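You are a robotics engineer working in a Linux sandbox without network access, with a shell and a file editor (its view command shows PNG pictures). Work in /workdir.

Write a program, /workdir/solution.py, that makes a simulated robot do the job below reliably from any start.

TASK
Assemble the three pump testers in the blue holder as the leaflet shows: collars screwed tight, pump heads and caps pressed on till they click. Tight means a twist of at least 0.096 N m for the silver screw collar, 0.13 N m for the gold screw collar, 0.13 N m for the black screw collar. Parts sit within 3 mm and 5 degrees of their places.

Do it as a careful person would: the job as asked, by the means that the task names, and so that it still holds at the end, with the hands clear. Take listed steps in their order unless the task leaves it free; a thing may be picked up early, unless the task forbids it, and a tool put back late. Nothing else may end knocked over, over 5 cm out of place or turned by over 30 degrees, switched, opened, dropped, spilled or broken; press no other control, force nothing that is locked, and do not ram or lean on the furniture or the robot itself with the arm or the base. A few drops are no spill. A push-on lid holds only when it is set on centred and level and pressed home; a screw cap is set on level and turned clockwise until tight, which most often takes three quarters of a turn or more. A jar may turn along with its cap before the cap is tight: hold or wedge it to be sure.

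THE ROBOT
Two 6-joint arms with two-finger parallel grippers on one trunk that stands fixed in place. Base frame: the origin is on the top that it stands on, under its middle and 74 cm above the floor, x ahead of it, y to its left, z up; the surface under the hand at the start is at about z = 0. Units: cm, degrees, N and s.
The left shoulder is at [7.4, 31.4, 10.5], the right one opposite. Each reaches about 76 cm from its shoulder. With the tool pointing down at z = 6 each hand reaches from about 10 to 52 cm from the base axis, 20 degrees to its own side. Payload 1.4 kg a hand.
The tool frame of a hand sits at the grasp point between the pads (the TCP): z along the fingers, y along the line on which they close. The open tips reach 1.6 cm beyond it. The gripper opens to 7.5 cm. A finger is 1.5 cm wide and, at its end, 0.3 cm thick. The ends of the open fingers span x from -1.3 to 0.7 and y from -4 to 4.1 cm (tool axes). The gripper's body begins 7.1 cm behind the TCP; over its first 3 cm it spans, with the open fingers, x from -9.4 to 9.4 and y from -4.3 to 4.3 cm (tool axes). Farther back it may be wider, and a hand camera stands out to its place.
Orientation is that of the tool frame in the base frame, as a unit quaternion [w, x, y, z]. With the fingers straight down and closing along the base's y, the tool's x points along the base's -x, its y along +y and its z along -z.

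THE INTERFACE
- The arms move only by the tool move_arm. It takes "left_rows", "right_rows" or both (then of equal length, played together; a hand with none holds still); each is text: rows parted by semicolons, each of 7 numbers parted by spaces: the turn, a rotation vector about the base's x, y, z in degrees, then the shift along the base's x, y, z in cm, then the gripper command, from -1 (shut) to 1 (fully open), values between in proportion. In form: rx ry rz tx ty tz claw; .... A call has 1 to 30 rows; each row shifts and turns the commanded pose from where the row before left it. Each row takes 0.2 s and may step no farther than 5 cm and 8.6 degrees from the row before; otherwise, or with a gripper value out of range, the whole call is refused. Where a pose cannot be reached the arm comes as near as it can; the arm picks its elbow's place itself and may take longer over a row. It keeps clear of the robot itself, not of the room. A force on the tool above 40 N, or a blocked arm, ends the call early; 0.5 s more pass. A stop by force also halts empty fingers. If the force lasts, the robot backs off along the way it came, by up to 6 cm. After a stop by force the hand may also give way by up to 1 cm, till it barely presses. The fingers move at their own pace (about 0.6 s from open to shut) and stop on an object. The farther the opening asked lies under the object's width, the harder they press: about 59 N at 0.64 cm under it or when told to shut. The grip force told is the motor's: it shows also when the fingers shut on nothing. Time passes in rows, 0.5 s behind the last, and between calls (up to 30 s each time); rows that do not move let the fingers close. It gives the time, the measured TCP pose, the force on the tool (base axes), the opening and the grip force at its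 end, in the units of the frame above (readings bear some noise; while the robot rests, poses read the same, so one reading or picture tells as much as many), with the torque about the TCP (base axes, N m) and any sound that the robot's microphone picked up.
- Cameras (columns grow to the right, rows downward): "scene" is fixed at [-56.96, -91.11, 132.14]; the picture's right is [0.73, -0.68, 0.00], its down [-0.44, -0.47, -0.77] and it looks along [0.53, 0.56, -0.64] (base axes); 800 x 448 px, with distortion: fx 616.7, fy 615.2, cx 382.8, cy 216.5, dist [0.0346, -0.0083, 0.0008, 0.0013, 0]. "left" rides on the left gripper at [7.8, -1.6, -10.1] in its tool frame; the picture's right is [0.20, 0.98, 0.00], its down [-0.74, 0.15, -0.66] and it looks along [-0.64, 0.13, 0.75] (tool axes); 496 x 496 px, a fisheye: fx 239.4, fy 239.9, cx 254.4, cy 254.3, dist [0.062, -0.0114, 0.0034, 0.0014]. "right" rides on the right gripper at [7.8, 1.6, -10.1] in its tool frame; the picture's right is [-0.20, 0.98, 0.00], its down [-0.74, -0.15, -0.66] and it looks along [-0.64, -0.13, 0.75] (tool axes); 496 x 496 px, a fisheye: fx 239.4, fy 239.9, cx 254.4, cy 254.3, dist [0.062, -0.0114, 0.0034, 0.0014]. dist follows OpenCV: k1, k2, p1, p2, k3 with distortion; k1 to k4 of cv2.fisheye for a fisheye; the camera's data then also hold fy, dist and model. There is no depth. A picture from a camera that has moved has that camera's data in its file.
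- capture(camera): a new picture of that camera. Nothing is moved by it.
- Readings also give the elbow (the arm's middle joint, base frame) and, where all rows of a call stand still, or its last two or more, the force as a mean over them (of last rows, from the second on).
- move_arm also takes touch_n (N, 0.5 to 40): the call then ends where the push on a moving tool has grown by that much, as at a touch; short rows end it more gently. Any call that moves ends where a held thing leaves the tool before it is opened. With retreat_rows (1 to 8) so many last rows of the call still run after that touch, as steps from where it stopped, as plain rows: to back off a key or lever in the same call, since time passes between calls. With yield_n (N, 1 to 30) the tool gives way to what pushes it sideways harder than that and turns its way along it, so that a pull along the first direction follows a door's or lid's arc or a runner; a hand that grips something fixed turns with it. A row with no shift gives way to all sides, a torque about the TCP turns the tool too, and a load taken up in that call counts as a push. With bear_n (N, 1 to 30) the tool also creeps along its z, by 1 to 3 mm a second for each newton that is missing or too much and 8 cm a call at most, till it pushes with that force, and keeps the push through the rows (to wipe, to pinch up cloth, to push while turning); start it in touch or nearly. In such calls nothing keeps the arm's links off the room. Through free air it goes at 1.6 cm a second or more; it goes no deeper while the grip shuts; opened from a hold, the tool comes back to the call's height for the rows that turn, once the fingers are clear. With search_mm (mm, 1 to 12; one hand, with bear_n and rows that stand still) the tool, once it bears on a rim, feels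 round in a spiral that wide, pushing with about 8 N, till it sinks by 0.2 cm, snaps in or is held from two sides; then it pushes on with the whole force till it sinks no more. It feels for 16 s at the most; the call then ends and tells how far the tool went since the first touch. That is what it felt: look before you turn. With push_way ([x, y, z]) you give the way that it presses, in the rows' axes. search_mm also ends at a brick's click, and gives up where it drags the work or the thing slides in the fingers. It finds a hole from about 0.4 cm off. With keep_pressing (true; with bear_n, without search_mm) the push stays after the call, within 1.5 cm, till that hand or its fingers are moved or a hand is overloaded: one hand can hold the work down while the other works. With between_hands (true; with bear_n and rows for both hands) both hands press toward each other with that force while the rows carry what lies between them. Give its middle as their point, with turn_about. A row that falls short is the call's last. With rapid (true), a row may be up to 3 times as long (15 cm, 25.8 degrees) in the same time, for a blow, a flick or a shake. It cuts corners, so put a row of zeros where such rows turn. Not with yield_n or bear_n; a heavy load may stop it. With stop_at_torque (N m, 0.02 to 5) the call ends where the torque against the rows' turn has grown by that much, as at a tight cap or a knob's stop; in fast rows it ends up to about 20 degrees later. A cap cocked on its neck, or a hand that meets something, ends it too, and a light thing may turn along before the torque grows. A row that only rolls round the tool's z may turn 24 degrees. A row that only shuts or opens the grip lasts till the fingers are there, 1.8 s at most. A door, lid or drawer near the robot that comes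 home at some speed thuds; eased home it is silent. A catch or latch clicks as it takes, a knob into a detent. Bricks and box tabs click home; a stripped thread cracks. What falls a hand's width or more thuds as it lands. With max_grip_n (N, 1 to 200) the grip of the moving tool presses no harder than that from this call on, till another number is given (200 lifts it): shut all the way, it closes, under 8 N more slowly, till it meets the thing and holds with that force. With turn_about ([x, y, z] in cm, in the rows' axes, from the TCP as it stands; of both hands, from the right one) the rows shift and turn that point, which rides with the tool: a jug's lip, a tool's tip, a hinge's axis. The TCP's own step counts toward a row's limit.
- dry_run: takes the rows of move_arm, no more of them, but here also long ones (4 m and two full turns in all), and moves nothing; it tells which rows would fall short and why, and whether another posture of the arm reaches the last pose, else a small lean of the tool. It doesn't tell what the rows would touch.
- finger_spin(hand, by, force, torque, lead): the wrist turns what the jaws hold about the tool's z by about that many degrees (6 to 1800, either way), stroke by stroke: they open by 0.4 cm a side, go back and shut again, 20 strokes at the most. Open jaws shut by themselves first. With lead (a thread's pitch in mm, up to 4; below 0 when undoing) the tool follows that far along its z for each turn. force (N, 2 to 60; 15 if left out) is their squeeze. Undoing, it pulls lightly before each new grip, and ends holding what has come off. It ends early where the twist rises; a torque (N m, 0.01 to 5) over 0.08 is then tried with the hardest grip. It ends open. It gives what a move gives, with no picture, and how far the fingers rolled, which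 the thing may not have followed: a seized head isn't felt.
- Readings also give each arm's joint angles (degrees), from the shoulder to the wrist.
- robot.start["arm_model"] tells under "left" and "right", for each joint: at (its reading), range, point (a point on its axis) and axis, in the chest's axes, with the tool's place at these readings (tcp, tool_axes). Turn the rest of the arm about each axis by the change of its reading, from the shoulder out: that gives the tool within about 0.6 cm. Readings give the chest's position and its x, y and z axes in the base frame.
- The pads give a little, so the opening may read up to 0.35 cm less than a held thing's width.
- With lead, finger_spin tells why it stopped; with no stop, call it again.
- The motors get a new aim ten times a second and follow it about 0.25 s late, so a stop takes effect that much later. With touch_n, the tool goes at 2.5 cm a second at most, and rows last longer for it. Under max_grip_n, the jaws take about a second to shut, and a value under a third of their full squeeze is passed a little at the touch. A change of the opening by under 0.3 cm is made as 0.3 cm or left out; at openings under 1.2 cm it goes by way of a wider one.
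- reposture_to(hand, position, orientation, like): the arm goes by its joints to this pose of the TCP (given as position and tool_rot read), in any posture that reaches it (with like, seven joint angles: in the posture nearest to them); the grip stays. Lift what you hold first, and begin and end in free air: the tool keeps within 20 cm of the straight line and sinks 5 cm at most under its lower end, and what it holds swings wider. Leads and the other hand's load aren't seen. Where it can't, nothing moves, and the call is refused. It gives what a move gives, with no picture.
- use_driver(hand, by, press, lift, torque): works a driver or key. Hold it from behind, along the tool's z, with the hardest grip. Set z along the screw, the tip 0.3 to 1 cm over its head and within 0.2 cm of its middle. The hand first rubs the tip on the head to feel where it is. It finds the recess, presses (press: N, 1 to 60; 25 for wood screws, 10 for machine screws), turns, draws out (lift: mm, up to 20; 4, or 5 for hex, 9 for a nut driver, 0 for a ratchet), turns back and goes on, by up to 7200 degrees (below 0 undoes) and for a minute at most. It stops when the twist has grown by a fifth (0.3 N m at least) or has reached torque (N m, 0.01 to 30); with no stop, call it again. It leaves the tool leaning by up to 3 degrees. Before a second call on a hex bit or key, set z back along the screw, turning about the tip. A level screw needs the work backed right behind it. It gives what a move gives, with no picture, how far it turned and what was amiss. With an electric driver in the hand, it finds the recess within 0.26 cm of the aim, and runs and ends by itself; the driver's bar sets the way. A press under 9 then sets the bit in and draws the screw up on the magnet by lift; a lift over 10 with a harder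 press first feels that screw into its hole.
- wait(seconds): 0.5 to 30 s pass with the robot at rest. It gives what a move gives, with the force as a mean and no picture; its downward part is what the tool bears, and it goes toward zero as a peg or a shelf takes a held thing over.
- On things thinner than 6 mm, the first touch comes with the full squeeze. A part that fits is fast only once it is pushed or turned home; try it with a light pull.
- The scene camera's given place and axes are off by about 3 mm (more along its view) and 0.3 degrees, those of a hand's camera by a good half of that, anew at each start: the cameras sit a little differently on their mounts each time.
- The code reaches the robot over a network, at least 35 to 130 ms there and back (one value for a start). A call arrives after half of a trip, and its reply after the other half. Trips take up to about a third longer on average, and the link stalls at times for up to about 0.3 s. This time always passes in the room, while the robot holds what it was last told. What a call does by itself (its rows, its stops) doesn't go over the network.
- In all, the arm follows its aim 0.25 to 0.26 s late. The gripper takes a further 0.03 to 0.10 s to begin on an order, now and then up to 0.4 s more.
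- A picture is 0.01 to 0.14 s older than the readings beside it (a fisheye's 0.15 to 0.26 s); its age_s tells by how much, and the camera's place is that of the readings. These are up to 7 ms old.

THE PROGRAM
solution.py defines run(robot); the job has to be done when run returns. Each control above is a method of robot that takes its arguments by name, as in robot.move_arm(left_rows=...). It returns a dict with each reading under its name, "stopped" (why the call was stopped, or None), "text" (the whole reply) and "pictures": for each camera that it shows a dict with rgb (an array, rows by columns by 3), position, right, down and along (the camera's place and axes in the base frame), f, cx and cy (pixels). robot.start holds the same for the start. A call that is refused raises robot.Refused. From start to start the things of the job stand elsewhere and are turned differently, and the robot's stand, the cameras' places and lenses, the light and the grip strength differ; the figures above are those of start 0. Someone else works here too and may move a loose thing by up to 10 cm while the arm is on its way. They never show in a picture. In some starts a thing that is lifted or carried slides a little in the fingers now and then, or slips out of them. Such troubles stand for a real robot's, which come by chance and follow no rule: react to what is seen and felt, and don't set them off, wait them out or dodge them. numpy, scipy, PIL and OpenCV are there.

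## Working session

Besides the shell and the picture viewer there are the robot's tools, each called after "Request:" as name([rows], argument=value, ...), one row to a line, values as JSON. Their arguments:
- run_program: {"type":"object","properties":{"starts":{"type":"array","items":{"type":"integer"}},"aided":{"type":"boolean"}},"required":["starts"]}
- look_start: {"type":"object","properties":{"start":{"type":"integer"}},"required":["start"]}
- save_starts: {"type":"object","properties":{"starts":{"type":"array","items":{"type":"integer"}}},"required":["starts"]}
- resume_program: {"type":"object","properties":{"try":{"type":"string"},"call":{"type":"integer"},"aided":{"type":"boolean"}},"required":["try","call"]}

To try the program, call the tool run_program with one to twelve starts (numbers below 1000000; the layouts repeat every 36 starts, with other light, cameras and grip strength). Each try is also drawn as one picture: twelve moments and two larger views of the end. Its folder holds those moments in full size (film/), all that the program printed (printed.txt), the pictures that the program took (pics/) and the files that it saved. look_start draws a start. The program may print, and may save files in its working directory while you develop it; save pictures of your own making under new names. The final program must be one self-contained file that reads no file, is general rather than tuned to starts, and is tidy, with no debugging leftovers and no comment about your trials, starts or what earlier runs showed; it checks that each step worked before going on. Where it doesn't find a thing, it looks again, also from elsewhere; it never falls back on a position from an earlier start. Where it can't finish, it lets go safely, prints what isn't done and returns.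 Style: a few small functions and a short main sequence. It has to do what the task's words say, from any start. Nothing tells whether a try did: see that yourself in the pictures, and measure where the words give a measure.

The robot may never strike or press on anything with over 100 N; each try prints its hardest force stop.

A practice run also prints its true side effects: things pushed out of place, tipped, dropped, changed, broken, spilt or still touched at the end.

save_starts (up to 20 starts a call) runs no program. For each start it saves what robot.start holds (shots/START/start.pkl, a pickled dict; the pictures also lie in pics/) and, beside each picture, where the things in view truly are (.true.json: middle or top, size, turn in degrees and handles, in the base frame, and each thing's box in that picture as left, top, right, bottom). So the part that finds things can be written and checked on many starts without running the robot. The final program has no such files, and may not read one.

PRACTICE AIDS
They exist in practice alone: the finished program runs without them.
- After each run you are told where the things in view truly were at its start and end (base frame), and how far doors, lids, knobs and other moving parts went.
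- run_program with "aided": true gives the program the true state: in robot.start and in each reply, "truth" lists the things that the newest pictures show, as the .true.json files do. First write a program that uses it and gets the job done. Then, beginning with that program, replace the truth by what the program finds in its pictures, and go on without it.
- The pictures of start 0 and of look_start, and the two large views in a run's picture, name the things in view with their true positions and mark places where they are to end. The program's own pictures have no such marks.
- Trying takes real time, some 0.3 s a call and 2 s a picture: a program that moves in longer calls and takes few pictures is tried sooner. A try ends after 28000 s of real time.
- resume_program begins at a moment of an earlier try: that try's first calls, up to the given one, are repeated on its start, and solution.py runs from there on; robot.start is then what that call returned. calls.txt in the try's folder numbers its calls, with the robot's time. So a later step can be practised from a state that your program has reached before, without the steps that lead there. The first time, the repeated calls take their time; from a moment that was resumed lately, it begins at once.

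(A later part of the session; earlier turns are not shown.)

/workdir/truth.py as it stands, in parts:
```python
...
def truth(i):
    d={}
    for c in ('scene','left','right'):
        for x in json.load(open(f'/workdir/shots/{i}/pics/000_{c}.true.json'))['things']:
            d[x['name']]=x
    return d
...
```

```bash
cd /workdir; ls; cat build.sh; wc -l src/*; cat src/a_base.py
```

```text
__pycache__
build.sh
cal1.py
core.py
dev.py
geo.py
hold.py
kin.py
mkviews.py
mont.py
pics
plotl.py
poses.pkl
poses2.pkl
runs
shots
solution.py
src
start0
t1.py
t2.py
t3.py
t4.py
t5.py
t6.py
t7.py
t8.py
t9.py
truth.py
v
views.pkl
cd /workdir; cat src/[a-z]_*.py > core.py
  308 src/a_base.py
  204 src/b_arm.py
  253 src/c_cell.py
  765 total
"""Assemble the three pump testers in the blue holder, step by step as the leaflet shows.

Both arms first calibrate themselves by looking at the holder. The loose parts are found with
the hand cameras, looked at again just before each grasp, and checked after each step.
Units: cm, radians, N. Joint angles follow the right arm's sign convention for both arms.
"""
from dataclasses import dataclass, field
from itertools import product

import cv2
import numpy as np
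from scipy.ndimage import maximum_filter
from scipy.sparse.csgraph import dijkstra
from scipy.spatial.transform import Rotation

DEG = np.pi / 180
UP = np.array([0.0, 0.0, 1.0])
RANDOM = np.random.default_rng(0)


class Trouble(Exception):
    """A step did not work out."""


# ---------------------------------------------------------------- geometry

def turn(axis, angle):
    """Rotation matrices about the coordinate axis 0, 1 or 2."""
    angle = np.asarray(angle, float)
    i, j = (axis + 1) % 3, (axis + 2) % 3
    R = np.zeros(angle.shape + (3, 3))
    R[..., axis, axis] = 1
    R[..., i, i] = R[..., j, j] = np.cos(angle)
    R[..., j, i], R[..., i, j] = np.sin(angle), -np.sin(angle)
    return R


def exp(vector):
    return Rotation.from_rotvec(vector).as_matrix()


def log(R):
    return Rotation.from_matrix(R).as_rotvec()


def wrap(angle):
    return (angle + np.pi) % (2 * np.pi) - np.pi


def norm(v):
    return np.linalg.norm(v, axis=-1)


def unit(v):
    return v / np.maximum(norm(v), 1e-12)[..., None]


def vec(*values):
    return np.array(values, float)


def grid(*axes):
    return np.array(list(product(*axes)), float)


def solve(residual, x, sigma, centre=None, robust=None, rounds=4):
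    """Gauss-Newton with a Gaussian prior and Cauchy weights; gives x and its information."""
    centre = x if centre is None else centre
    for _ in range(rounds):
        r = residual(x)
        J = np.array([(residual(x + step) - r) * 1e3 for step in np.diag(sigma) * 1e-3]).T
        weight = 1 / (1 + (r / robust) ** 2) if robust else np.ones(len(r))
        H = (J.T * weight) @ J + np.eye(len(x))
        x = x - sigma * np.linalg.solve(H, J.T @ (weight * r) + (x - centre) / sigma)
    return x, H / np.outer(sigma, sigma)


# ---------------------------------------------------------------- kinematics

SIDE = {"left": 1, "right": -1}
DOWN = np.diag([-1.0, 1.0, -1.0])
LOWEST = vec(-140, -80, 12, -85, 22, -118) * DEG
HIGHEST = vec(140, 110, 168, 88, 158, 118) * DEG
UPPER_ARM, FOREARM, WRIST, TOOL = 26.4, vec(24.5, 0, 6), 7.4, vec(4.4, 0, 16.626)


def shoulder(side):
    return vec(6, 30 * side, 10.5)


def links(side, q):
    """Origins and axes of the six links; the last are those of the tool."""
    q1, q2, q3, q4, q5, q6 = np.moveaxis(q, -1, 0)
    R1 = turn(2, q1)
    R2, R3, R4 = (R1 @ turn(1, a) for a in (q2, q2 + q3 - np.pi / 2, q2 + q3 + q4 - np.pi))
    R5 = R4 @ turn(0, np.pi / 2 - q5)
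    R6 = R5 @ DOWN @ turn(2, q6)
    steps = [np.broadcast_to(shoulder(side), R1.shape[:-1]), R1 @ vec(2, 0, 0),
             R2 @ UP * UPPER_ARM, R3 @ FOREARM, -R4 @ UP * WRIST, R6 @ TOOL]
    return np.cumsum(steps, axis=0), [R1, R2, R3, R4, R5, R6]


def forward(side, q):
    P, R = links(side, q)
    return P[5], R[5]


def inverse(side, p, R):
    """Joint angles for tool poses; NaN where the arm is too short."""
    w = p - R @ TOOL - shoulder(side)
    q1 = np.arctan2(w[..., 1], w[..., 0])
    local = turn(2, -q1) @ R
    pitch = np.arctan2(-local[..., 0, 2], -local[..., 2, 2])
    q5 = np.arccos(np.clip(local[..., 1, 2], -1, 1))
    rest = DOWN @ turn(0, q5 - np.pi / 2) @ turn(1, -pitch) @ local
    out = np.hypot(w[..., 0], w[..., 1]) - 2 + WRIST * np.sin(pitch)
    up = w[..., 2] + WRIST * np.cos(pitch)
    a, b = UPPER_ARM, norm(FOREARM)
    with np.errstate(invalid="ignore"):
        bend = np.arccos((out ** 2 + up ** 2 - a * a - b * b) / (2 * a * b))
    q2 = np.arctan2(out, up) - np.arctan2(b * np.sin(bend), a + b * np.cos(bend))
    q3 = bend + np.arctan2(FOREARM[2], FOREARM[0])
    q6 = np.arctan2(rest[..., 1, 0], rest[..., 0, 0])
    return np.stack([q1, q2, q3, pitch + np.pi - q2 - q3, q5, q6], -1)


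def jacobian(side, q):
    P, R = links(side, q)
    axes = np.array([UP, R[1][:, 1], R[1][:, 1], R[1][:, 1], -R[3][:, 0], R[5][:, 2]])
    return np.vstack([np.cross(axes, P[5] - P[[0, 1, 2, 3, 4, 4]]).T, axes.T])


def gravity(side, q):
    """Rough torques of the arm's weight on its three pitch joints (N m)."""
    P, R = links(side, q)
    masses = [(1.5, (P[1] + P[2]) / 2), (1.0, (P[2] + P[3]) / 2), (0.8, P[4] + R[3] @ vec(3, 0, 1)),
              (0.55, P[4] + R[5] @ vec(0.5, 0, 7))]
    torques = [sum(0.098 * m * ((at - P[j + 1]) * R[0][..., 0]).sum(-1) for m, at in masses[j:])
               for j in range(3)]
    return np.stack(torques, -1)


def attitude(yaw, tilt):
    """Tool axes with the fingers closing level, tilted from straight down toward `yaw`."""
    return turn(2, yaw) @ turn(1, -np.asarray(tilt)) @ DOWN


def yaw_tilt(R):
    yaw = np.arctan2(-R[0, 1], R[1, 1])
    return yaw, np.arctan2(R[:2, 2] @ vec(np.cos(yaw), np.sin(yaw)), -R[2, 2])


# ---------------------------------------------------------------- collision model

FINGER = np.array([(x, y, z, r) for z, y, r, xs in (
    (1.35, 0.15, 0.27, (-0.35, 0.4)), (0.5, 0.25, 0.45, (-0.9, 0.3)), (-0.6, 0.3, 0.5, (-1.7, -0.7, 0.3)),
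    (-2, 0.6, 0.8, (-2.5, -1.3, 0)), (-3.7, 0.9, 1.15, (-3.6, -1.9, -0.2)),
    (-5.7, 1.2, 1.6, (-5.4, -3, -0.5)), (-6.9, 1.2, 1.4, (-8,))) for x in xs])
PALM = np.array([(x, y, -8.4, 2.2) for x in (-7.4, -4.4, -1.2) for y in (-2.6, 0, 2.6)]
                + [(-4.4, 0, z, 3.2) for z in (-12, -15.5)])
BOOM = np.array([(1.5, -0.7, -12.6, 1.2), (5, -1.2, -12.5, 1.2), (8.4, -1.6, -10.8, 1.7), (10.3, -1.6, -12.3, 2.1)])
LIMBS = {1: [(0, 0, z, 4.6) for z in (9, 15, 21, 26.4)], 2: [(x, 0, 6, 4.2) for x in (4, 10, 16, 21)],
         3: [(0, 0, 0, 4.5), (3.5, 0, -2.5, 3.5), (4.5, 0, -7.4, 3.5), (7.3, 0, -7.4, 3.6)]}


def hand_balls(side, opening):
    finger = FINGER + vec(0, opening / 2, 0, 0)
    return np.vstack([BOOM * vec(1, side, 1, 1), finger, finger * vec(1, -1, 1, 1), PALM])


def arm_balls(side, q, hand):
    """Centres (n, balls, 3) and radii of the balls that cover the limbs and then the hand."""
    P, R = links(side, q)
    sets = [(k, np.array(balls)) for k, balls in LIMBS.items()] + [(5, hand)]
    centres = [P[k][:, None] + balls[:, :3] @ R[k].transpose(0, 2, 1) for k, balls in sets]
    return np.concatenate(centres, 1), np.concatenate([balls[:, 3] for _, balls in sets])


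@dataclass
class Solid:
    """A box whose upright edges are rounded by `radius`; with no width it is a cylinder."""
    centre: np.ndarray
    half: np.ndarray
    radius: float = 0.0
    R: np.ndarray = field(default_factory=lambda: np.eye(3))

    def distance(self, points):
        d = np.abs((points - self.centre) @ self.R) - self.half
        flat = np.hypot(np.maximum(d[..., 0], 0), np.maximum(d[..., 1], 0)) - self.radius
        return np.hypot(np.maximum(flat, 0), np.maximum(d[..., 2], 0))

    def moved(self, p, R):
        return Solid(p + R @ self.centre, self.half, self.radius, R @ self.R)


def box(low, high):
    return Solid(np.add(low, high) / 2, np.subtract(high, low) / 2)


def post(x, y, radius, top, foot=0.0):
    return Solid(vec(x, y, (foot + top) / 2), vec(0, 0, (top - foot) / 2), radius)


def clearance(side, q, hand, solids):
    """How far the arm stays from the solids, the table and itself, at each posture."""
    centres, radii = arm_balls(side, q, hand)
    limbs = sum(map(len, LIMBS.values()))
    free = (centres[..., 2] - radii).min(1) * 2
    column = post(*shoulder(side)[:2], 5, 14)
    free = np.minimum(free, (column.distance(centres[:, limbs:]) - radii[limbs:]).min(1))
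    between = norm(centres[:, limbs + 2:, None][:, ::2] - centres[:, None, :8])
    free = np.minimum(free, (between - radii[limbs + 2::2, None] - radii[:8]).min((1, 2)))
    low, high = centres.min((0, 1)) - 8, centres.max((0, 1)) + 8
    for solid in solids:
        if norm(solid.centre - np.clip(solid.centre, low, high)) < norm(solid.half) + solid.radius:
            free = np.minimum(free, (solid.distance(centres) - radii).min(1))
    return free


ROBOT_SOLIDS = [post(0, 0, 5.3, 11), Solid(vec(-7.5, 0, 33), vec(0, 0, 25), 4, turn(1, -0.32)),
                box((2.4, 20, 0), (9.6, 40, 0.5)), box((2.4, -40, 0), (9.6, -20, 0.5))]


# ---------------------------------------------------------------- cameras

class View:
    """A picture with its lens and the pose (R, t) from which it was taken."""

    def __init__(self, picture):
        self.rgb = np.asarray(picture["rgb"], np.float32)
        self.R = np.array([picture[key] for key in ("right", "down", "along")]).T
        self.t = np.array(picture["position"], float)
        self.focal, self.middle = vec(picture["f"], picture["fy"]), vec(picture["cx"], picture["cy"])
        self.k, self.fisheye = picture["dist"], picture["model"] == "fisheye"

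    def lens(self, X):
        """Pixels of points in the camera's own frame."""
        k, r = self.k, np.hypot(X[..., 0], X[..., 1]) + 1e-9
        if self.fisheye:
            a = np.arctan2(r, X[..., 2])
            flat = X[..., :2] * (a * np.polyval([*k[3::-1], 1], a * a) / r)[..., None]
        else:
            flat = X[..., :2] / X[..., 2:]
            r2 = (flat ** 2).sum(-1, keepdims=True)
            skew = vec(k[3], k[2])
            flat = flat * (np.polyval([k[4], k[1], k[0], 1], r2) + 2 * (flat @ skew)[..., None]) + r2 * skew
        return flat * self.focal + self.middle

    def project(self, points):
        return self.lens((points - self.t) @ self.R)

    def rays(self, pixels):
        """Directions of a hand camera's pixels in the base frame."""
        flat = (pixels - self.middle) / self.focal
        angle = bent = norm(flat)
        for _ in range(10):
            angle = bent / np.polyval([*self.k[3::-1], 1], angle * angle)
        return np.concatenate([unit(flat) * np.sin(angle)[..., None], np.cos(angle)[..., None]], -1) @ self.R.T


def sample(image, pixels):
    """Values of an image at pixels of any shape; zero outside."""
    flat = pixels.reshape(-1, 2).astype(np.float32)
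    padded = np.resize(flat, (len(flat) // 1024 + 1, 1024, 2))
    values = cv2.remap(image, padded, None, cv2.INTER_LINEAR)
    return values.reshape(-1, *image.shape[2:])[:len(flat)].reshape(*pixels.shape[:-1], *image.shape[2:])


def blueness(rgb):
    return (rgb[..., 2] - rgb[..., 0]) / (rgb[..., 2] + rgb[..., 0] + 12)


def outline(corners, counts, inward=1):
    """Edge marks round a flat polygon: rows of (point, direction along, direction to the inside)."""
    corners = np.array(corners, float)
    normal = unit(np.cross(corners[1] - corners[0], corners[2] - corners[1]))
    marks = []
    for a, b, n in zip(corners, np.roll(corners, -1, 0), counts):
        along = unit(b - a)
        marks += [(a + (b - a) * (i + 1) / (n + 1), along, inward * np.cross(normal, along)) for i in range(n)]
    return np.array(marks)


def rectangle(x0, x1, y0, y1, z):
    return [(x0, y0, z), (x1, y0, z), (x1, y1, z), (x0, y1, z)]


def edge_normals(view, marks):
    """Pixels of edge marks (in the camera's frame) and the image normals that point inside."""
    at = view.lens(marks[:, 0])
    along, inside = (view.lens(marks[:, 0] + 0.01 * marks[:, i]) - at for i in (1, 2))
    normal = unit(along[:, ::-1] * vec(-1, 1))
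    return at, normal * np.where((normal * inside).sum(1) < 0, -1, 1)[:, None]


def profiles(image, at, normal, reach):
    """Image values along the normals, in quarter pixels from -reach - 2 to reach + 2."""
    steps = np.arange(-reach - 2, reach + 2.01, 0.25)
    line = at[:, None] + steps[:, None] * normal[:, None]
    return np.mean([sample(image, line + k * (normal[:, ::-1] * vec(-1, 1))[:, None]) for k in (-0.8, 0, 0.8)], 0)


def steepest(strength, reach):
    """Place (pixels along the normal) and height of the peak of each row of edge strengths."""
    k = np.clip(strength.argmax(1), 1, strength.shape[1] - 2)
    a, b, c = (strength[np.arange(len(k)), k + i] for i in (-1, 0, 1))
    offset = (k + np.clip(0.5 * (a - c) / (a - 2 * b + c - 1e-6), -1, 1)) / 4 - reach
    return offset, np.where(np.abs(offset) < reach - 0.3, b, 0)
```

```bash
cd /workdir; cat src/b_arm.py
```

```text
# ---------------------------------------------------------------- one arm

# A calibration holds the joints' zero errors, the sag of the three pitch joints per N m,
# and the turn and shift of the camera on its mount.
CALIBRATION_MEAN = np.r_[np.zeros(6), vec(0.18, 0.35, 0.4) * DEG, np.zeros(6)]
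CALIBRATION_SIGMA = np.r_[[2.5 * DEG] * 6, vec(0.08, 0.15, 0.2) * DEG, [0.2 * DEG] * 3, [0.16] * 3]
FULL_OPENING = 7.5


class Arm:
    """Moves one arm through true tool poses, which its calibration links to the motors' angles."""

    def __init__(self, robot, name):
        self.robot, self.name, self.side = robot, name, SIDE[name]
        self.calibration = CALIBRATION_MEAN.copy()
        self.opening, self.load = FULL_OPENING, np.zeros((0, 4))
        self.lag = np.outer([-1, 0, 1], vec(0.3, 0.5, 0.6, 0.5, 0.5, 0.4) * DEG)
        self.read(robot.start)
        self.aim = self.motors.copy()
        p, R = forward(self.side, self.motors)
        lens = View(robot.start["pictures"][name])
        self.mount = R.T @ (lens.t - p), R.T @ lens.R

    def read(self, reply):
        """Takes a reply's readings; the tool's pose refines the coarsely rounded joint angles."""
        self.reply, self.width = reply, reply[self.name + "_width"]
        self.force = np.array(reply[self.name + "_contact_force"])
        self.moment = np.array(reply[self.name + "_moment"])
        q = np.delete(reply[self.name + "_joint angles"], 2) * DEG
        if self.side > 0:
            q = q * vec(-1, 1, 1, 1, -1, -1) + vec(0, 0, 0, 0, np.pi, 0)
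        J = jacobian(self.side, q)[:3]
        miss = reply[self.name + "_position"] - forward(self.side, q)[0]
        self.motors = q + J.T @ np.linalg.solve(J @ J.T + 400 * np.eye(3), miss)

    def error(self, q, calibration):
        sag = gravity(self.side, q) * calibration[6:9]
        return calibration[:6] + sag @ np.eye(6)[1:4]

    def joints(self):
        return self.motors + self.error(self.motors, self.calibration)

    def pose(self):
        return forward(self.side, self.joints())

    def to_motors(self, q):
        return q - self.error(q - self.error(q, self.calibration), self.calibration)

    def camera_mount(self, calibration=None):
        calibration = self.calibration if calibration is None else calibration
        return self.mount[0] + calibration[12:], self.mount[1] @ exp(calibration[9:12])

    def camera(self, motors, calibration):
        p, R = forward(self.side, motors + self.error(motors, calibration))
        t, M = self.camera_mount(calibration)
        return R @ M, p + R @ t

    def look(self):
        view = View(self.robot.capture(camera=self.name)["pictures"][self.name])
        view.arm, view.motors, view.width = self, self.motors, self.width
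        view.R, view.t = self.camera(self.motors, self.calibration)
        return view

    def hand(self, opening=None, load=None):
        opening = max(self.opening, self.width) if opening is None else opening
        return np.vstack([hand_balls(self.side, opening), self.load if load is None else load])

    def room(self, p, R, hand, solids):
        """Clearance at tool poses; negative where they are out of reach."""
        q = inverse(self.side, p, R)
        slack = self.slack(q)
        free = np.full(len(q), -1.0)
        if (slack > 0).any():
            free[slack > 0] = clearance(self.side, q[slack > 0], hand, solids)
        return free

    def slack(self, q):
        """How far postures stay from the joints' ends and from the stretched elbow (radians)."""
        motors = self.to_motors(q)
        slack = np.minimum(motors - LOWEST, HIGHEST - motors).min(-1)
        return np.nan_to_num(np.minimum(slack, motors[..., 2] - 32 * DEG), nan=-1) - 1.5 * DEG

    def send(self, aims, **options):
        """Plays motor aims as rows; tells whether the arm was stopped."""
        p, R = forward(self.side, np.vstack([self.aim, aims]))
        steps = np.c_[log(R[1:] @ R[:-1].transpose(0, 2, 1)) / DEG, np.diff(p, axis=0)]
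        claw = np.clip(2 * self.opening / FULL_OPENING - 1, -1, 1)
        rows = [" ".join(f"{v:.4f}" for v in (*step, claw)) for step in steps]
        for i in range(0, len(rows), 30):
            self.read(self.robot.move_arm(**{self.name + "_rows": ";".join(rows[i:i + 30])}, **options))
            if self.reply["stopped"] or "out of reach" in self.reply["text"]:
                self.aim = self.motors.copy()
                return True
        self.aim = np.array(aims[-1])
        return False

    def play(self, aims, pace=3.5, rest=1, **options):
        """Runs through motor aims in rows no longer than `pace` cm, then rests."""
        path = np.vstack([self.aim, aims])
        p, R = forward(self.side, path)
        turns = norm(log(R[1:] @ R[:-1].transpose(0, 2, 1))) / DEG
        effort = np.maximum(norm(np.diff(p, axis=0)) / pace, turns / min(7.5, 3 * pace))
        along = np.r_[0, np.cumsum(effort + 1e-9)]
        marks = np.linspace(0, along[-1], int(np.ceil(along[-1])) + 1)[1:]
        rows = np.array([np.interp(marks, along, joint) for joint in path.T]).T
        return self.send(np.vstack([rows] + [path[-1]] * rest), **options)

    def swing(self, q):
        """Goes to motor angles by a straight line in the joints."""
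        return self.play(np.linspace(self.aim, q, 40)[1:])

    def leading(self, goal, start=None):
        """Motor aims that lie beyond the goals by as much as friction holds each joint back."""
        move = goal - (self.motors if start is None else start)
        way = np.where(np.abs(move) < 0.07 * DEG, 0, np.sign(move)).astype(int)
        self.lag[1] = (self.lag[0] + self.lag[2]) / 2
        return goal + self.lag[way + 1, np.arange(6)], way

    def line(self, p, R, pace=1.5, **options):
        """Moves the tool straight to a true pose."""
        p0, R0 = self.pose()
        s = np.linspace(0, 1, 13)[:, None]
        q = self.to_motors(inverse(self.side, p0 + s * (p - p0), exp(s * log(R @ R0.T)) @ R0))
        if np.isnan(q).any():
            raise Trouble("a straight move leaves the arm's reach")
        ahead = self.leading(q[-1])[0] - q[-1]
        return self.play(np.clip(q + ahead, LOWEST, HIGHEST), pace, **options)

    def shift(self, offset, pace=1.5, **options):
        p, R = self.pose()
        return self.line(p + offset, R, pace, **options)

    def settle(self, p, R, within=0.04, tries=6):
        """In free air, brings the tool onto a pose against the joints' friction, which it learns."""
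        goal = self.to_motors(inverse(self.side, p, R))
        for _ in range(tries):
            if norm(self.pose()[0] - p) < within and np.abs(goal - self.motors).max() < 0.4 * DEG:
                break
            aim, way = self.leading(goal)
            self.play([np.clip(aim, LOWEST, HIGHEST)], rest=0)
            self.lag[way + 1, np.arange(6)] = np.clip(self.aim - self.motors, -2 * DEG, 2 * DEG)
        return norm(self.pose()[0] - p)

    def grip(self, opening, force=None):
        """Sets the opening; shutting is done with a limit on the force."""
        self.opening = opening
        self.send([self.aim] * (4 if force else 2), **({"max_grip_n": force} if force else {}))

    # Routes are planned in polar coordinates about the shoulder, so that a load stays upright.

    def polar(self, p, R):
        yaw, tilt = yaw_tilt(R)
        d = p - shoulder(self.side)
        bearing = np.arctan2(d[1], d[0])
        return vec(norm(d[:2]), bearing, p[2], wrap(yaw - bearing), tilt)

    def poses(self, polar):
        r, bearing, z, yaw, tilt = polar.T
        p = np.c_[r * np.cos(bearing), r * np.sin(bearing), z] + shoulder(self.side) * vec(1, 1, 0)
        return p, attitude(yaw + bearing, tilt)

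    def route(self, p, R, solids, margin=2.0):
        """True postures along a free way to a pose, from a lazily checked road map; or None."""
        ends = np.array([self.polar(*self.pose()), self.polar(p, R)])
        hand, scale = self.hand(), vec(1, 35, 1, 14, 18)
        at_ends = clearance(self.side, np.array([self.joints(), inverse(self.side, p, R)]), hand, solids)
        spread = vec(7, 0.25, 0, 0.35, 0 if len(self.load) and abs(ends[0, 4] - ends[1, 4]) < 0.1 else 0.3)
        nodes = ends[0] + RANDOM.uniform(0, 1, (400, 5)) * (ends[1] - ends[0]) + RANDOM.normal(0, spread, (400, 5))
        nodes[:, 2] = RANDOM.uniform(ends[:, 2].min(), max(32, ends[:, 2].max()), 400)
        nodes = np.vstack([ends + vec(0, 0, rise, 0, 0) for rise in (3, 6, 10)] + [nodes])
        nodes = np.vstack([ends, nodes[self.room(*self.poses(nodes), hand, solids) > margin][:70]])
        length = norm((nodes[:, None] - nodes) * scale)
        legs = {}
        for _ in range(250):
            before = dijkstra(length + 4 * (length > 0), indices=1, return_predecessors=True)[1]
            if before[0] < 0:
                return None
            way = [0]
            while way[-1] != 1:
                way.append(before[way[-1]])
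            for i, j in zip(way, way[1:]):
                if (i, j) not in legs:
                    steps = np.linspace(nodes[i], nodes[j], int(length[i, j] / 1.2) + 3)[1:]
                    need = np.min([np.full(len(steps), margin)] + [
                        at_ends[e] - 0.3 + 0.25 * norm((steps - ends[e]) * scale) for e in (0, 1)], 0)
                    if (self.room(*self.poses(steps), hand, solids) < np.maximum(need, 0))[1:-1].any():
                        length[i, j] = length[j, i] = 0
                        break
                    legs[i, j] = steps
            else:
                return inverse(self.side, *self.poses(np.vstack([legs[leg] for leg in zip(way, way[1:])])))
        return None

    def travel(self, p, R, solids):
        for margin in (2.2, 1.3, 0.7):
            path = self.route(p, R, solids, margin)
            if path is not None:
                path = np.vstack([path, inverse(self.side, p, R)])
                if self.play(np.clip(self.to_motors(path), LOWEST, HIGHEST), 3.5 if margin > 2 else 2):
                    raise Trouble(f"the {self.name} arm was stopped on its way: {self.reply['stopped']}")
                return
        raise Trouble(f"no free way for the {self.name} arm")
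```

```bash
cd /workdir; cat src/c_cell.py; cat truth.py; cat mont.py
```

```text
# ---------------------------------------------------------------- the work station

@dataclass(frozen=True)
class Tester:
    """Sizes of the parts of one tester, and where its pocket and its pump are."""
    bottle: str
    colour: str
    pump: str
    pocket_y: float
    rack_y: float
    width: float
    height: float
    pump_length: float
    neck: float
    collar: float
    head: float
    twist: float


TESTERS = (Tester("serum", "silver", "short", 8.5, 25, 3.0, 8.2, 9.9, 1.8, 2.45, 1.5, 0.096),
           Tester("foundation", "gold", "medium", 0.0, 37, 3.5, 9.2, 10.9, 2.1, 2.75, 1.65, 0.13),
           Tester("cleanser", "black", "long", -8.5, 31, 4.2, 10.6, 12.3, 2.4, 3.05, 1.8, 0.13))

# The holder's frame lies on the table under its middle pocket; the pump rack is bolted beside it.
HOLDER_TOP, POCKET_FLOOR, RACK_X, RACK_TOP = 3.3, 0.3, 6.4, 10.7
HOLDER_FACE = (-4.865, 3.66, -13.01, 13.01)
HOLDER_MARKS = np.vstack([outline(rectangle(*HOLDER_FACE, HOLDER_TOP), (14, 40, 14, 40))] + [
    outline(rectangle(-s, s, t.pocket_y - s, t.pocket_y + s, HOLDER_TOP), [7] * 4, -1)
    for t in TESTERS for s in [t.width / 2 + 0.04]])
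HOLDER_CORNERS = grid(HOLDER_FACE[:2], HOLDER_FACE[2:], (POCKET_FLOOR, HOLDER_TOP))
LEAN = turn(1, 30 * DEG)
LEAFLET = [Solid(vec(7.6, 0, 13.2), vec(0.3, 21, 15.3), 0, LEAN), box((0, -21, 0), (19.3, 21, 0.4)),
           box((9, -13, 0), (17, 13, 14))]
STATION = [box((-4.87, -13, 0), (3.66, 13, HOLDER_TOP)), box((-4.87, -15.3, 0), (3.66, 15.3, 0.8)),
           box((4.2, 22, 0), (8.6, 40, RACK_TOP)), box((3.4, 19.5, 0), (9.4, 42.5, 0.8)),
           Solid(vec(21.1, 23, 13.2), vec(0.3, 21, 15.3), 0, LEAN.T), box((9.3, 2, 0), (28.6, 44, 0.4))]
STATION += [Solid(vec(16.2, y, 10), vec(1.8, 0.3, 10.6), 0, turn(1, 0.26)) for y in (10.4, 35.6)]
PARKED = vec(55, -42, 120, 55, 90, 0) * DEG


class Cell:
    """What the robot knows: its arms, the holder's pose, the leaflet and the parts."""

    def __init__(self, robot):
        self.robot = robot
        self.arms = [Arm(robot, name) for name in SIDE]
        self.holder, self.leaflet, self.parts, self.sightings = None, None, [], []
        self.unexplored = [box((-10, -100, 0), (70, 100, 12.5))]

    def frame(self, holder=None):
        x, y, yaw = self.holder if holder is None else holder
        return vec(x, y, 0), turn(2, yaw)

    def solids(self, arm=None, without=()):
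        """All that an arm has to keep clear of; the other arm counts as parked."""
        solids = ROBOT_SOLIDS + self.unexplored + [solid.moved(*self.frame()) for solid in STATION]
        solids += [solid.moved(*self.frame(self.leaflet)) for solid in LEAFLET]
        solids += [part.solid() for part in self.parts if part.p is not None and part not in without]
        for other in self.arms:
            solids.append(post(*shoulder(other.side)[:2], 5, 14 if other is not arm else 0.5))
            if other is not arm and arm is not None:
                centres, radii = arm_balls(other.side, parked(other)[None], vec(-1, 0, -6, 11)[None])
                solids += [post(*c[:2], r, c[2] + r, c[2] - r) for c, r in zip(centres[0, ::2], radii[::2])]
        return solids

    def take_turn(self, arm):
        """Parks the other arm."""
        for other in self.arms:
            if other is not arm:
                self.park(other)

    def park(self, arm):
        if np.abs(arm.joints() - parked(arm)).max() > 8 * DEG:
            arm.travel(*forward(arm.side, parked(arm)), self.solids(arm))


def parked(arm):
    return PARKED * vec(arm.side, 1, 1, 1, 1, 1)


def raise_arms(cell):
    """Leans each arm back, which lifts all of it off the table, and parks it."""
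    for arm in cell.arms:
        arm.swing(arm.aim - vec(0, 28, 0, 0, 0, 0) * DEG)
        arm.swing(parked(arm))


def top_view(view, image, xs, ys, z):
    """An image as seen from above on the level plane z; rows go with x and columns with y."""
    return sample(image, view.project(np.stack(np.broadcast_arrays(xs[:, None], ys, z), -1)))


def find_holder(views):
    """The holder's rough pose: where its top is bluest when seen from above."""
    xs, ys = np.arange(10, 50, 0.25), np.arange(-55, 55, 0.25)
    blue = np.max([top_view(v, np.float32(blueness(v.rgb) > 0.08), xs, ys, 2.6) for v in views], 0)
    cover = cv2.blur(blue, (104, 36))
    i, j = np.unravel_index(cv2.GaussianBlur(cover, (0, 0), 3).argmax(), cover.shape)
    return vec(xs[i] + 0.6, ys[j], 0) if cover[i, j] > 0.45 else None


def in_camera(marks, R, t):
    return (marks - np.array([t, np.zeros(3), np.zeros(3)])) @ R


def nudged(view, x):
    return view.R @ exp(x[:3]), view.t + x[3:]


def fit_blue_patch(cell, view, sigma):
    """Nudges a view's pose till the holder's outline covers the blue patch in the picture."""
    p, R = cell.frame()
    _, labels, stats, middles = cv2.connectedComponentsWithStats(np.uint8(cv2.blur(blueness(view.rgb), (3, 3)) > 0.1))
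    if len(stats) < 2:
        return np.zeros(6)
    best = 1 + np.argmax(stats[1:, 4] / (1 + (norm(middles[1:] - view.project(p + 3 * UP)) / 50) ** 2))
    border = max(cv2.findContours(np.uint8(labels == best), cv2.RETR_EXTERNAL, cv2.CHAIN_APPROX_NONE)[0], key=len)
    rays = view.rays(border[::4, 0]) @ view.R

    def outside(x):
        Rc, t = nudged(view, x)
        corners = unit((HOLDER_CORNERS @ R.T + p - t) @ Rc)
        hull = corners[cv2.convexHull(np.float32(corners[:, :2] / corners[:, 2:]), returnPoints=False)[:, 0]]
        sides = unit(np.cross(hull, np.roll(hull, 1, 0)))
        return 120 * (rays @ (sides.T * np.sign(sides @ corners.mean(0)))).min(1)

    x = np.zeros(6)
    for robust in (20, 5, 1):
        x = solve(outside, x, sigma, np.zeros(6), robust, 5)[0]
    return x


def fit_holder(cell, view, sigma, x=np.zeros(6), reaches=(4, 2.5, 2.5)):
    """Nudges a view's pose onto the edges of the holder's top; gives the nudge and how many fit."""
    p, R = cell.frame()
    marks = HOLDER_MARKS @ R.T + np.array([p, np.zeros(3), np.zeros(3)])
    marks = marks[unhidden(cell, view, marks[:, 0])]
    if len(marks) < 30:
        return x, 0
    for reach in reaches:
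        at, normal = edge_normals(view, in_camera(marks, *nudged(view, x)))
        colours = profiles(view.rgb, at, normal, reach)
        top = np.median(colours[:, -8:], 1)
        change = norm(colours - top[:, None])
        offset, strength = steepest((change[:, :-6] - change[:, 6:])[:, 5:-5], reach)
        good = (strength > 4) & (blueness(top) > 0.08)
        found = at + offset[:, None] * normal

        def misses(x):
            seen = view.lens(in_camera(marks[good], *nudged(view, x))[:, 0])
            return ((seen - found[good]) * normal[good]).sum(1) / 0.4

        x = solve(misses, x, sigma, np.zeros(6), reach / 2.5, 3)[0]
    return x, int((np.abs(misses(x)) < 1.3).sum())


def behind(solids, eye, points):
    """Which points are hidden from an eye by solids."""
    sight = eye + np.linspace(0.1, 0.97, 40)[:, None, None] * (points - eye)
    hidden = np.zeros(len(points), bool)
    for solid in solids:
        hidden |= (solid.distance(sight) < 0.15).any(0)
    return hidden


def past_hand(arm, width, X):
    """Which points (in the frame of the arm's camera) are in the picture and not behind the hand."""
    t, M = arm.camera_mount()
    balls = np.vstack([hand_balls(arm.side, width)[len(BOOM):], arm.load])
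    centres = (balls[:, :3] - t) @ M
    apart = np.arccos(np.clip(unit(X) @ unit(centres).T, -1, 1)) - np.arcsin(balls[:, 3] / norm(centres))
    framed = (unit(X)[..., 2] > 0.45) & (np.abs(unit(X)[..., :2]).max(-1) < 0.815)
    return framed & ((apart > 0.015) | (norm(X)[..., None] < norm(centres) - balls[:, 3])).all(-1)


def unhidden(cell, view, points, without=()):
    parts = [part.solid() for part in cell.parts if part.p is not None and part not in without]
    return past_hand(view.arm, view.width, (points - view.t) @ view.R) & ~behind(parts, view.t, points)


def calibrate(cell):
    """Fits both arms' calibrations and the holder's pose to all sightings of the holder."""
    def misses(x):
        p, R = cell.frame(x[:3])
        out = []
        for i, arm in enumerate(cell.arms):
            own = [s[1:] for s in cell.sightings if s[0] is arm]
            if own:
                motors, seen_p, seen_R = map(np.array, zip(*own))
                Rc, t = arm.camera(motors, x[3:].reshape(2, -1)[i])
                back = Rc.transpose(0, 2, 1)
                out += [(np.einsum("nij,nj->ni", back, p - t) - seen_p) / 0.08,
                        log(back @ R @ seen_R.transpose(0, 2, 1)) / (0.22 * DEG)]
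        return np.concatenate(out).ravel()

    x = np.r_[cell.holder, cell.arms[0].calibration, cell.arms[1].calibration]
    sigma = np.r_[1, 1, 0.5 * DEG, CALIBRATION_SIGMA, CALIBRATION_SIGMA]
    centre = np.r_[cell.holder[:2], 0, CALIBRATION_MEAN, CALIBRATION_MEAN]
    x = solve(misses, solve(misses, x, sigma, centre, None, 2)[0], sigma, centre, 3, 2)[0]
    cell.holder = x[:3]
    for arm, calibration in zip(cell.arms, x[3:].reshape(2, -1)):
        arm.calibration = calibration


def sight_holder(cell, view):
    """Measures the holder in a picture taken from a pose that may be well off."""
    sigma = np.repeat([3 * DEG, 1.2], 3)
    starts = [np.zeros(6), fit_blue_patch(cell, view, sigma)]
    x, count = max((fit_holder(cell, view, sigma, x, (8, 5, 3, 2.5, 2.5)) for x in starts), key=lambda fit: fit[1])
    if count < 120:
        return False
    p, R = cell.frame()
    view.R, view.t = nudged(view, x)
    cell.sightings.append((view.arm, view.motors, (p - view.t) @ view.R, view.R.T @ R))
    return True


def viewpoints(cell, arm, count, margin):
    """Free tool poses at random, with the poses of the camera there."""
    low, high = vec(14, -1.75, 14, -1.7, -0.1), vec(60, 1.75, 36, 1.7, 1.2)
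    p, R = arm.poses(RANDOM.uniform(low, high, (count, 5)))
    reached = arm.slack(inverse(arm.side, p, R)) > 3 * DEG
    p, R = p[reached], R[reached]
    free = arm.room(p, R, arm.hand(), cell.solids(arm)) > margin
    t, M = arm.camera_mount()
    return p[free], R[free], R[free] @ M, p[free] + R[free] @ t


def calibrate_arm(cell, arm, wanted=7):
    """Looks at the holder from postures as unlike each other as can be; gives the pictures."""
    cell.take_turn(arm)
    p, R, Rc, t = viewpoints(cell, arm, 14000, 4)
    centre, axes = cell.frame()
    corners = HOLDER_CORNERS[1::2] @ axes.T + centre
    X = (corners - t[:, None]) @ Rc
    distance = norm(t - centre)
    good = (unit(X)[..., 2] > 0.58).all(1) & (unit(X)[..., 1] < -0.13).all(1) & (t[:, 2] > 0.5 * distance)
    p, R, distance = p[good], R[good], distance[good]
    q = inverse(arm.side, p, R) * vec(1, 1, 1, 1, 1, 0.6)
    novelty, views, seen = np.full(len(q), 1.5), [], 0
    while seen < wanted and len(views) < 2 * wanted and len(q):
        i = np.argmax(novelty - 0.03 * distance)
        novelty = np.minimum(novelty, norm(q - q[i]))
        arm.travel(p[i], R[i], cell.solids(arm))
        views.append(arm.look())
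        if sight_holder(cell, views[-1]):
            seen += 1
            calibrate(cell)
    if seen < 3:
        raise Trouble(f"the {arm.name} camera cannot make out the holder")
    return views
import json,pickle
def truth(i):
    d={}
    for c in ('scene','left','right'):
        for x in json.load(open(f'/workdir/shots/{i}/pics/000_{c}.true.json'))['things']:
            d[x['name']]=x
    return d
def start(i): return pickle.load(open(f'/workdir/shots/{i}/start.pkl','rb'))
import cv2,sys,numpy as np
def mont(files,out,cols=3,scale=1.0,rot=False):
    ims=[]
    for f in files:
        im=cv2.imread(f) if isinstance(f,str) else f
        if rot: im=im[::-1,::-1].copy()
        im=cv2.resize(im,None,fx=scale,fy=scale,interpolation=cv2.INTER_CUBIC if scale>1 else cv2.INTER_AREA)
        if isinstance(f,str): cv2.putText(im,f.split('/')[-1][:-4],(3,14),0,0.5,(0,255,255),1)
        ims.append(im)
    h=max(i.shape[0] for i in ims);w=max(i.shape[1] for i in ims)
    ims=[cv2.copyMakeBorder(i,0,h-i.shape[0],0,w-i.shape[1],0) for i in ims]
    while len(ims)%cols: ims.append(np.zeros_like(ims[0]))
    cv2.imwrite(out,np.vstack([np.hstack(ims[r:r+cols]) for r in range(0,len(ims),cols)]))
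if __name__=='__main__':
    mont(sys.argv[5:],sys.argv[1],int(sys.argv[2]),float(sys.argv[3]),sys.argv[4]=='r')
```

```bash
cd /workdir; cat solution.py; cat dev.py; python3 -c "
from truth import *
import json
for k,v in truth(0).items(): print(json.dumps(v))
"; ls runs/* | head -50; cat runs/004_start8/calls.txt | head -20
```

```text
import sys;sys.path.insert(0,'/workdir')
from dev import *
def run(robot):
    log=[];V=pickle.load(open('/workdir/views.pkl','rb'))
    A={h:Arm(robot,h,log) for h in SIDE}
    try:
        for h,a in A.items():
            a.goq(np.radians([0,-10,100,80,90,0]))
        for h,a in A.items():
            home=np.radians([-25*SIDE[h],-10,100,70,90,0])
            a.goq(home)
            for q in V[h]: a.goq(q);a.snap()
            a.goq(home)
            a.goq(np.radians([0,-10,100,70,90,0]))
        a=A['left'];p=np.array([30,8,17.]);R=tool(-40,30)
        a.goq(ik('left',p,R));a.snap()
        for ax in range(3):
            for d in [1]*6+[-1]*8+[1]*2:
                p[ax]+=0.2*d;a.send([ik('left',p,R)])
            a.snap()
        a.goq(np.radians([0,-10,100,70,90,0]))
        a=A['right']
        for y in (-13,-23,-33):
            for x,z in ((45,20),(48,28)):
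                a.goq(ik('right',np.array([x,y,z*1.]),tool(0,70)));a.snap()
        a.goq(np.radians([0,-10,100,70,90,0]))
        # look at the left gripper
        a.goq(ik('right',np.array([28,-5,27.]),tool(90,80)))
        b=A['left']
        for yaw,g in ((-90,1),(-10,1),(-10,-1),(-150,-1)):
            b.goq(ik('left',np.array([26,13,16.]),tool(-50,8)@rot(2,np.radians(-yaw-50))),g);b.send([b.qc]*3);a.last=b.last;a.snap();b.snap()
    finally: pickle.dump(log,open('log.pkl','wb'))
import numpy as np,pickle,time
from kin import *
from geo import *
CAM={h:(np.array([7.76,-1.6*s,-10.08]),) for h,s in SIDE.items()}
def mountR(h):
    s=SIDE[h];r=np.array([0.202*s,0.979,0]);a=np.array([-0.643,0.133*s,0.754]);r/=np.linalg.norm(r);a-=r*(r@a);a/=np.linalg.norm(a)
    return np.array([r,np.cross(a,r),a]).T
class Arm:
    def __init__(s,robot,h,log):
        s.r=robot;s.h=h;s.last=robot.start;s.log=log;s.g=1
        s.qc=joints(robot.start,h)
    def send(s,qs,g=None,**k):
        if g is not None: s.g=g
        rows=[];p,R=fk(s.h,s.qc)
        for q in qs:
            p2,R2=fk(s.h,q);rows.append(' '.join('%.4f'%v for v in [*np.degrees(lg(R2@R.T)),*(p2-p),s.g]));p,R=p2,R2
        s.qc=np.array(qs[-1])
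        for i in range(0,len(rows),30):
            s.last=r=s.r.move_arm(**{s.h+'_rows':';'.join(rows[i:i+30])},**k)
            odd=[l for l in r['text'].split('\n') if not l.startswith(('left_','right_','chest','clock')) and 'joints allow' not in l]
            if odd or r['stopped']: print('!!',odd,r['stopped'])
        s.log.append(dict(kind='move',h=s.h,qc=s.qc.copy(),r={k:v for k,v in r.items() if k not in('truth','pictures')}))
        return r
    def goq(s,q,g=None,**k):
        for n in range(1,200):
            qs=s.qc+(q-s.qc)*np.linspace(0,1,n+1)[:,None];p,R=fk(s.h,qs)
            if np.linalg.norm(np.diff(p,axis=0),axis=1).max()<4 and np.degrees(np.linalg.norm(lg(R[1:]@R[:-1].transpose(0,2,1)),axis=1)).max()<8: break
        return s.send(list(qs[1:])+[q],g,**k)
    def snap(s,cam=None):
        r=s.r.capture(camera=cam or s.h)
        s.log.append(dict(kind='pic',h=cam or s.h,qc=s.qc.copy(),r=s.last and {k:v for k,v in s.last.items() if k not in('truth','pictures')},c=r['pictures'][cam or s.h],truth=r.get('truth')))
def body(h,q):
    P,R=links(h,q);out=[]
    for X in ([0,4,1.6],[0,-4,1.6],[9,0,-9],[-9.4,5,-7],[-9.4,-5,-7]): out.append(P[5]+R[5]@np.array(X,float))
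    out+=[P[4]+R[3]@np.array([10.,0,-3]),P[4]+R[3]@np.array([10.,0,3]),P[3]+R[3]@np.array([5.,0,3])]
    return np.stack(out,-2)
{"name": "serum tester bottle", "centre": [17.2, -17.8, 4.1], "size": [3.0, 3.0, 8.2], "yaw": -126.0, "tilt": 0, "foot_top_z": [0.0, 8.2]}
{"name": "short dip tube pump", "centre": [38.0, 43.0, 8.5], "size": [1.7, 1.7, 9.9], "yaw": -90.0, "tilt": 0, "foot_top_z": [3.5, 13.4]}
{"name": "foundation tester bottle", "centre": [7.9, 9.1, 4.6], "size": [3.5, 3.5, 9.2], "yaw": -122.0, "tilt": 0, "foot_top_z": [0.0, 9.2]}
{"name": "medium dip tube pump", "centre": [38.0, 55.0, 8.0], "size": [2.0, 2.0, 10.9], "yaw": -90.0, "tilt": 0, "foot_top_z": [2.5, 13.4]}
{"name": "cleanser tester bottle", "centre": [20.6, 11.1, 5.3], "size": [4.2, 4.2, 10.6], "yaw": -100.0, "tilt": 0, "foot_top_z": [0.0, 10.6]}
{"name": "long dip tube pump", "centre": [38.0, 49.0, 7.3], "size": [2.3, 2.3, 12.3], "yaw": -90.0, "tilt": 0, "foot_top_z": [1.1, 13.4]}
{"name": "silver screw collar", "centre": [38.8, 7.8, 0.9], "size": [2.8, 2.7, 1.8], "yaw": -180.0, "tilt": 0, "foot_top_z": [0.0, 1.8], "box": [516, 128, 536, 159]}
{"name": "silver pump head", "centre": [16.7, 20.6, 0.8], "size": [1.5, 1.5, 1.6], "yaw": 100.0, "tilt": 0, "foot_top_z": [0.0, 1.6]}
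{"name": "silver rimmed cap", "centre": [22.1, 54.2, 1.4], "size": [2.9, 2.9, 5.0], "yaw": 144.0, "tilt": 90, "foot_top_z": [0.0, 2.9]}
{"name": "gold screw collar", "centre": [39.2, -12.5, 0.9], "size": [3.1, 3.0, 1.8], "yaw": -171.0, "tilt": 0, "foot_top_z": [0.0, 1.8], "box": [397, 125, 437, 165]}
{"name": "gold pump head", "centre": [15.1, 15.8, 0.8], "size": [1.6, 1.6, 1.6], "yaw": 45.0, "tilt": 0, "foot_top_z": [0.0, 1.6]}
{"name": "gold rimmed cap", "centre": [37.5, 29.1, 1.6], "size": [3.2, 3.2, 5.0], "yaw": -85.0, "tilt": 90, "foot_top_z": [0.0, 3.2]}
{"name": "black screw collar", "centre": [26.8, -7.7, 0.9], "size": [3.4, 3.3, 1.8], "yaw": 69.0, "tilt": 0, "foot_top_z": [0.0, 1.8], "box": [428, -4, 504, 65]}
{"name": "black pump head", "centre": [13.0, 45.3, 0.8], "size": [1.8, 1.8, 1.6], "yaw": -45.0, "tilt": 0, "foot_top_z": [0.0, 1.6]}
{"name": "black rimmed cap", "centre": [38.0, 17.4, 1.8], "size": [3.5, 3.5, 5.0], "yaw": -8.0, "tilt": 90, "foot_top_z": [-0.6, 4.1]}
{"name": "tester leaflet", "centre": [54.1, -11.0, 13.3], "size": [42.0, 19.3, 26.5], "yaw": -88.0, "tilt": 0, "foot_top_z": [0.0, 26.5], "box": [235, 136, 540, 516]}
runs/003_start0:
calls.txt
film
film.png
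pics
printed.txt
solution.py

runs/004_start17:
calls.txt
film
film.png
log.pkl
pics
printed.txt
solution.py

runs/004_start8:
calls.txt
film
film.png
log.pkl
pics
printed.txt
solution.py
1 1.4 s move_arm
2 3.0 s move_arm
3 4.6 s move_arm
4 5.8 s move_arm
5 5.9 s capture
6 7.7 s move_arm
7 7.8 s capture
8 9.7 s move_arm
9 9.8 s capture
10 12.2 s move_arm
11 12.3 s capture
12 14.5 s move_arm
13 14.6 s capture
14 16.4 s move_arm
15 16.6 s capture
16 18.4 s move_arm
17 18.5 s capture
18 20.1 s move_arm
19 20.2 s capture
20 22.2 s move_arm
```

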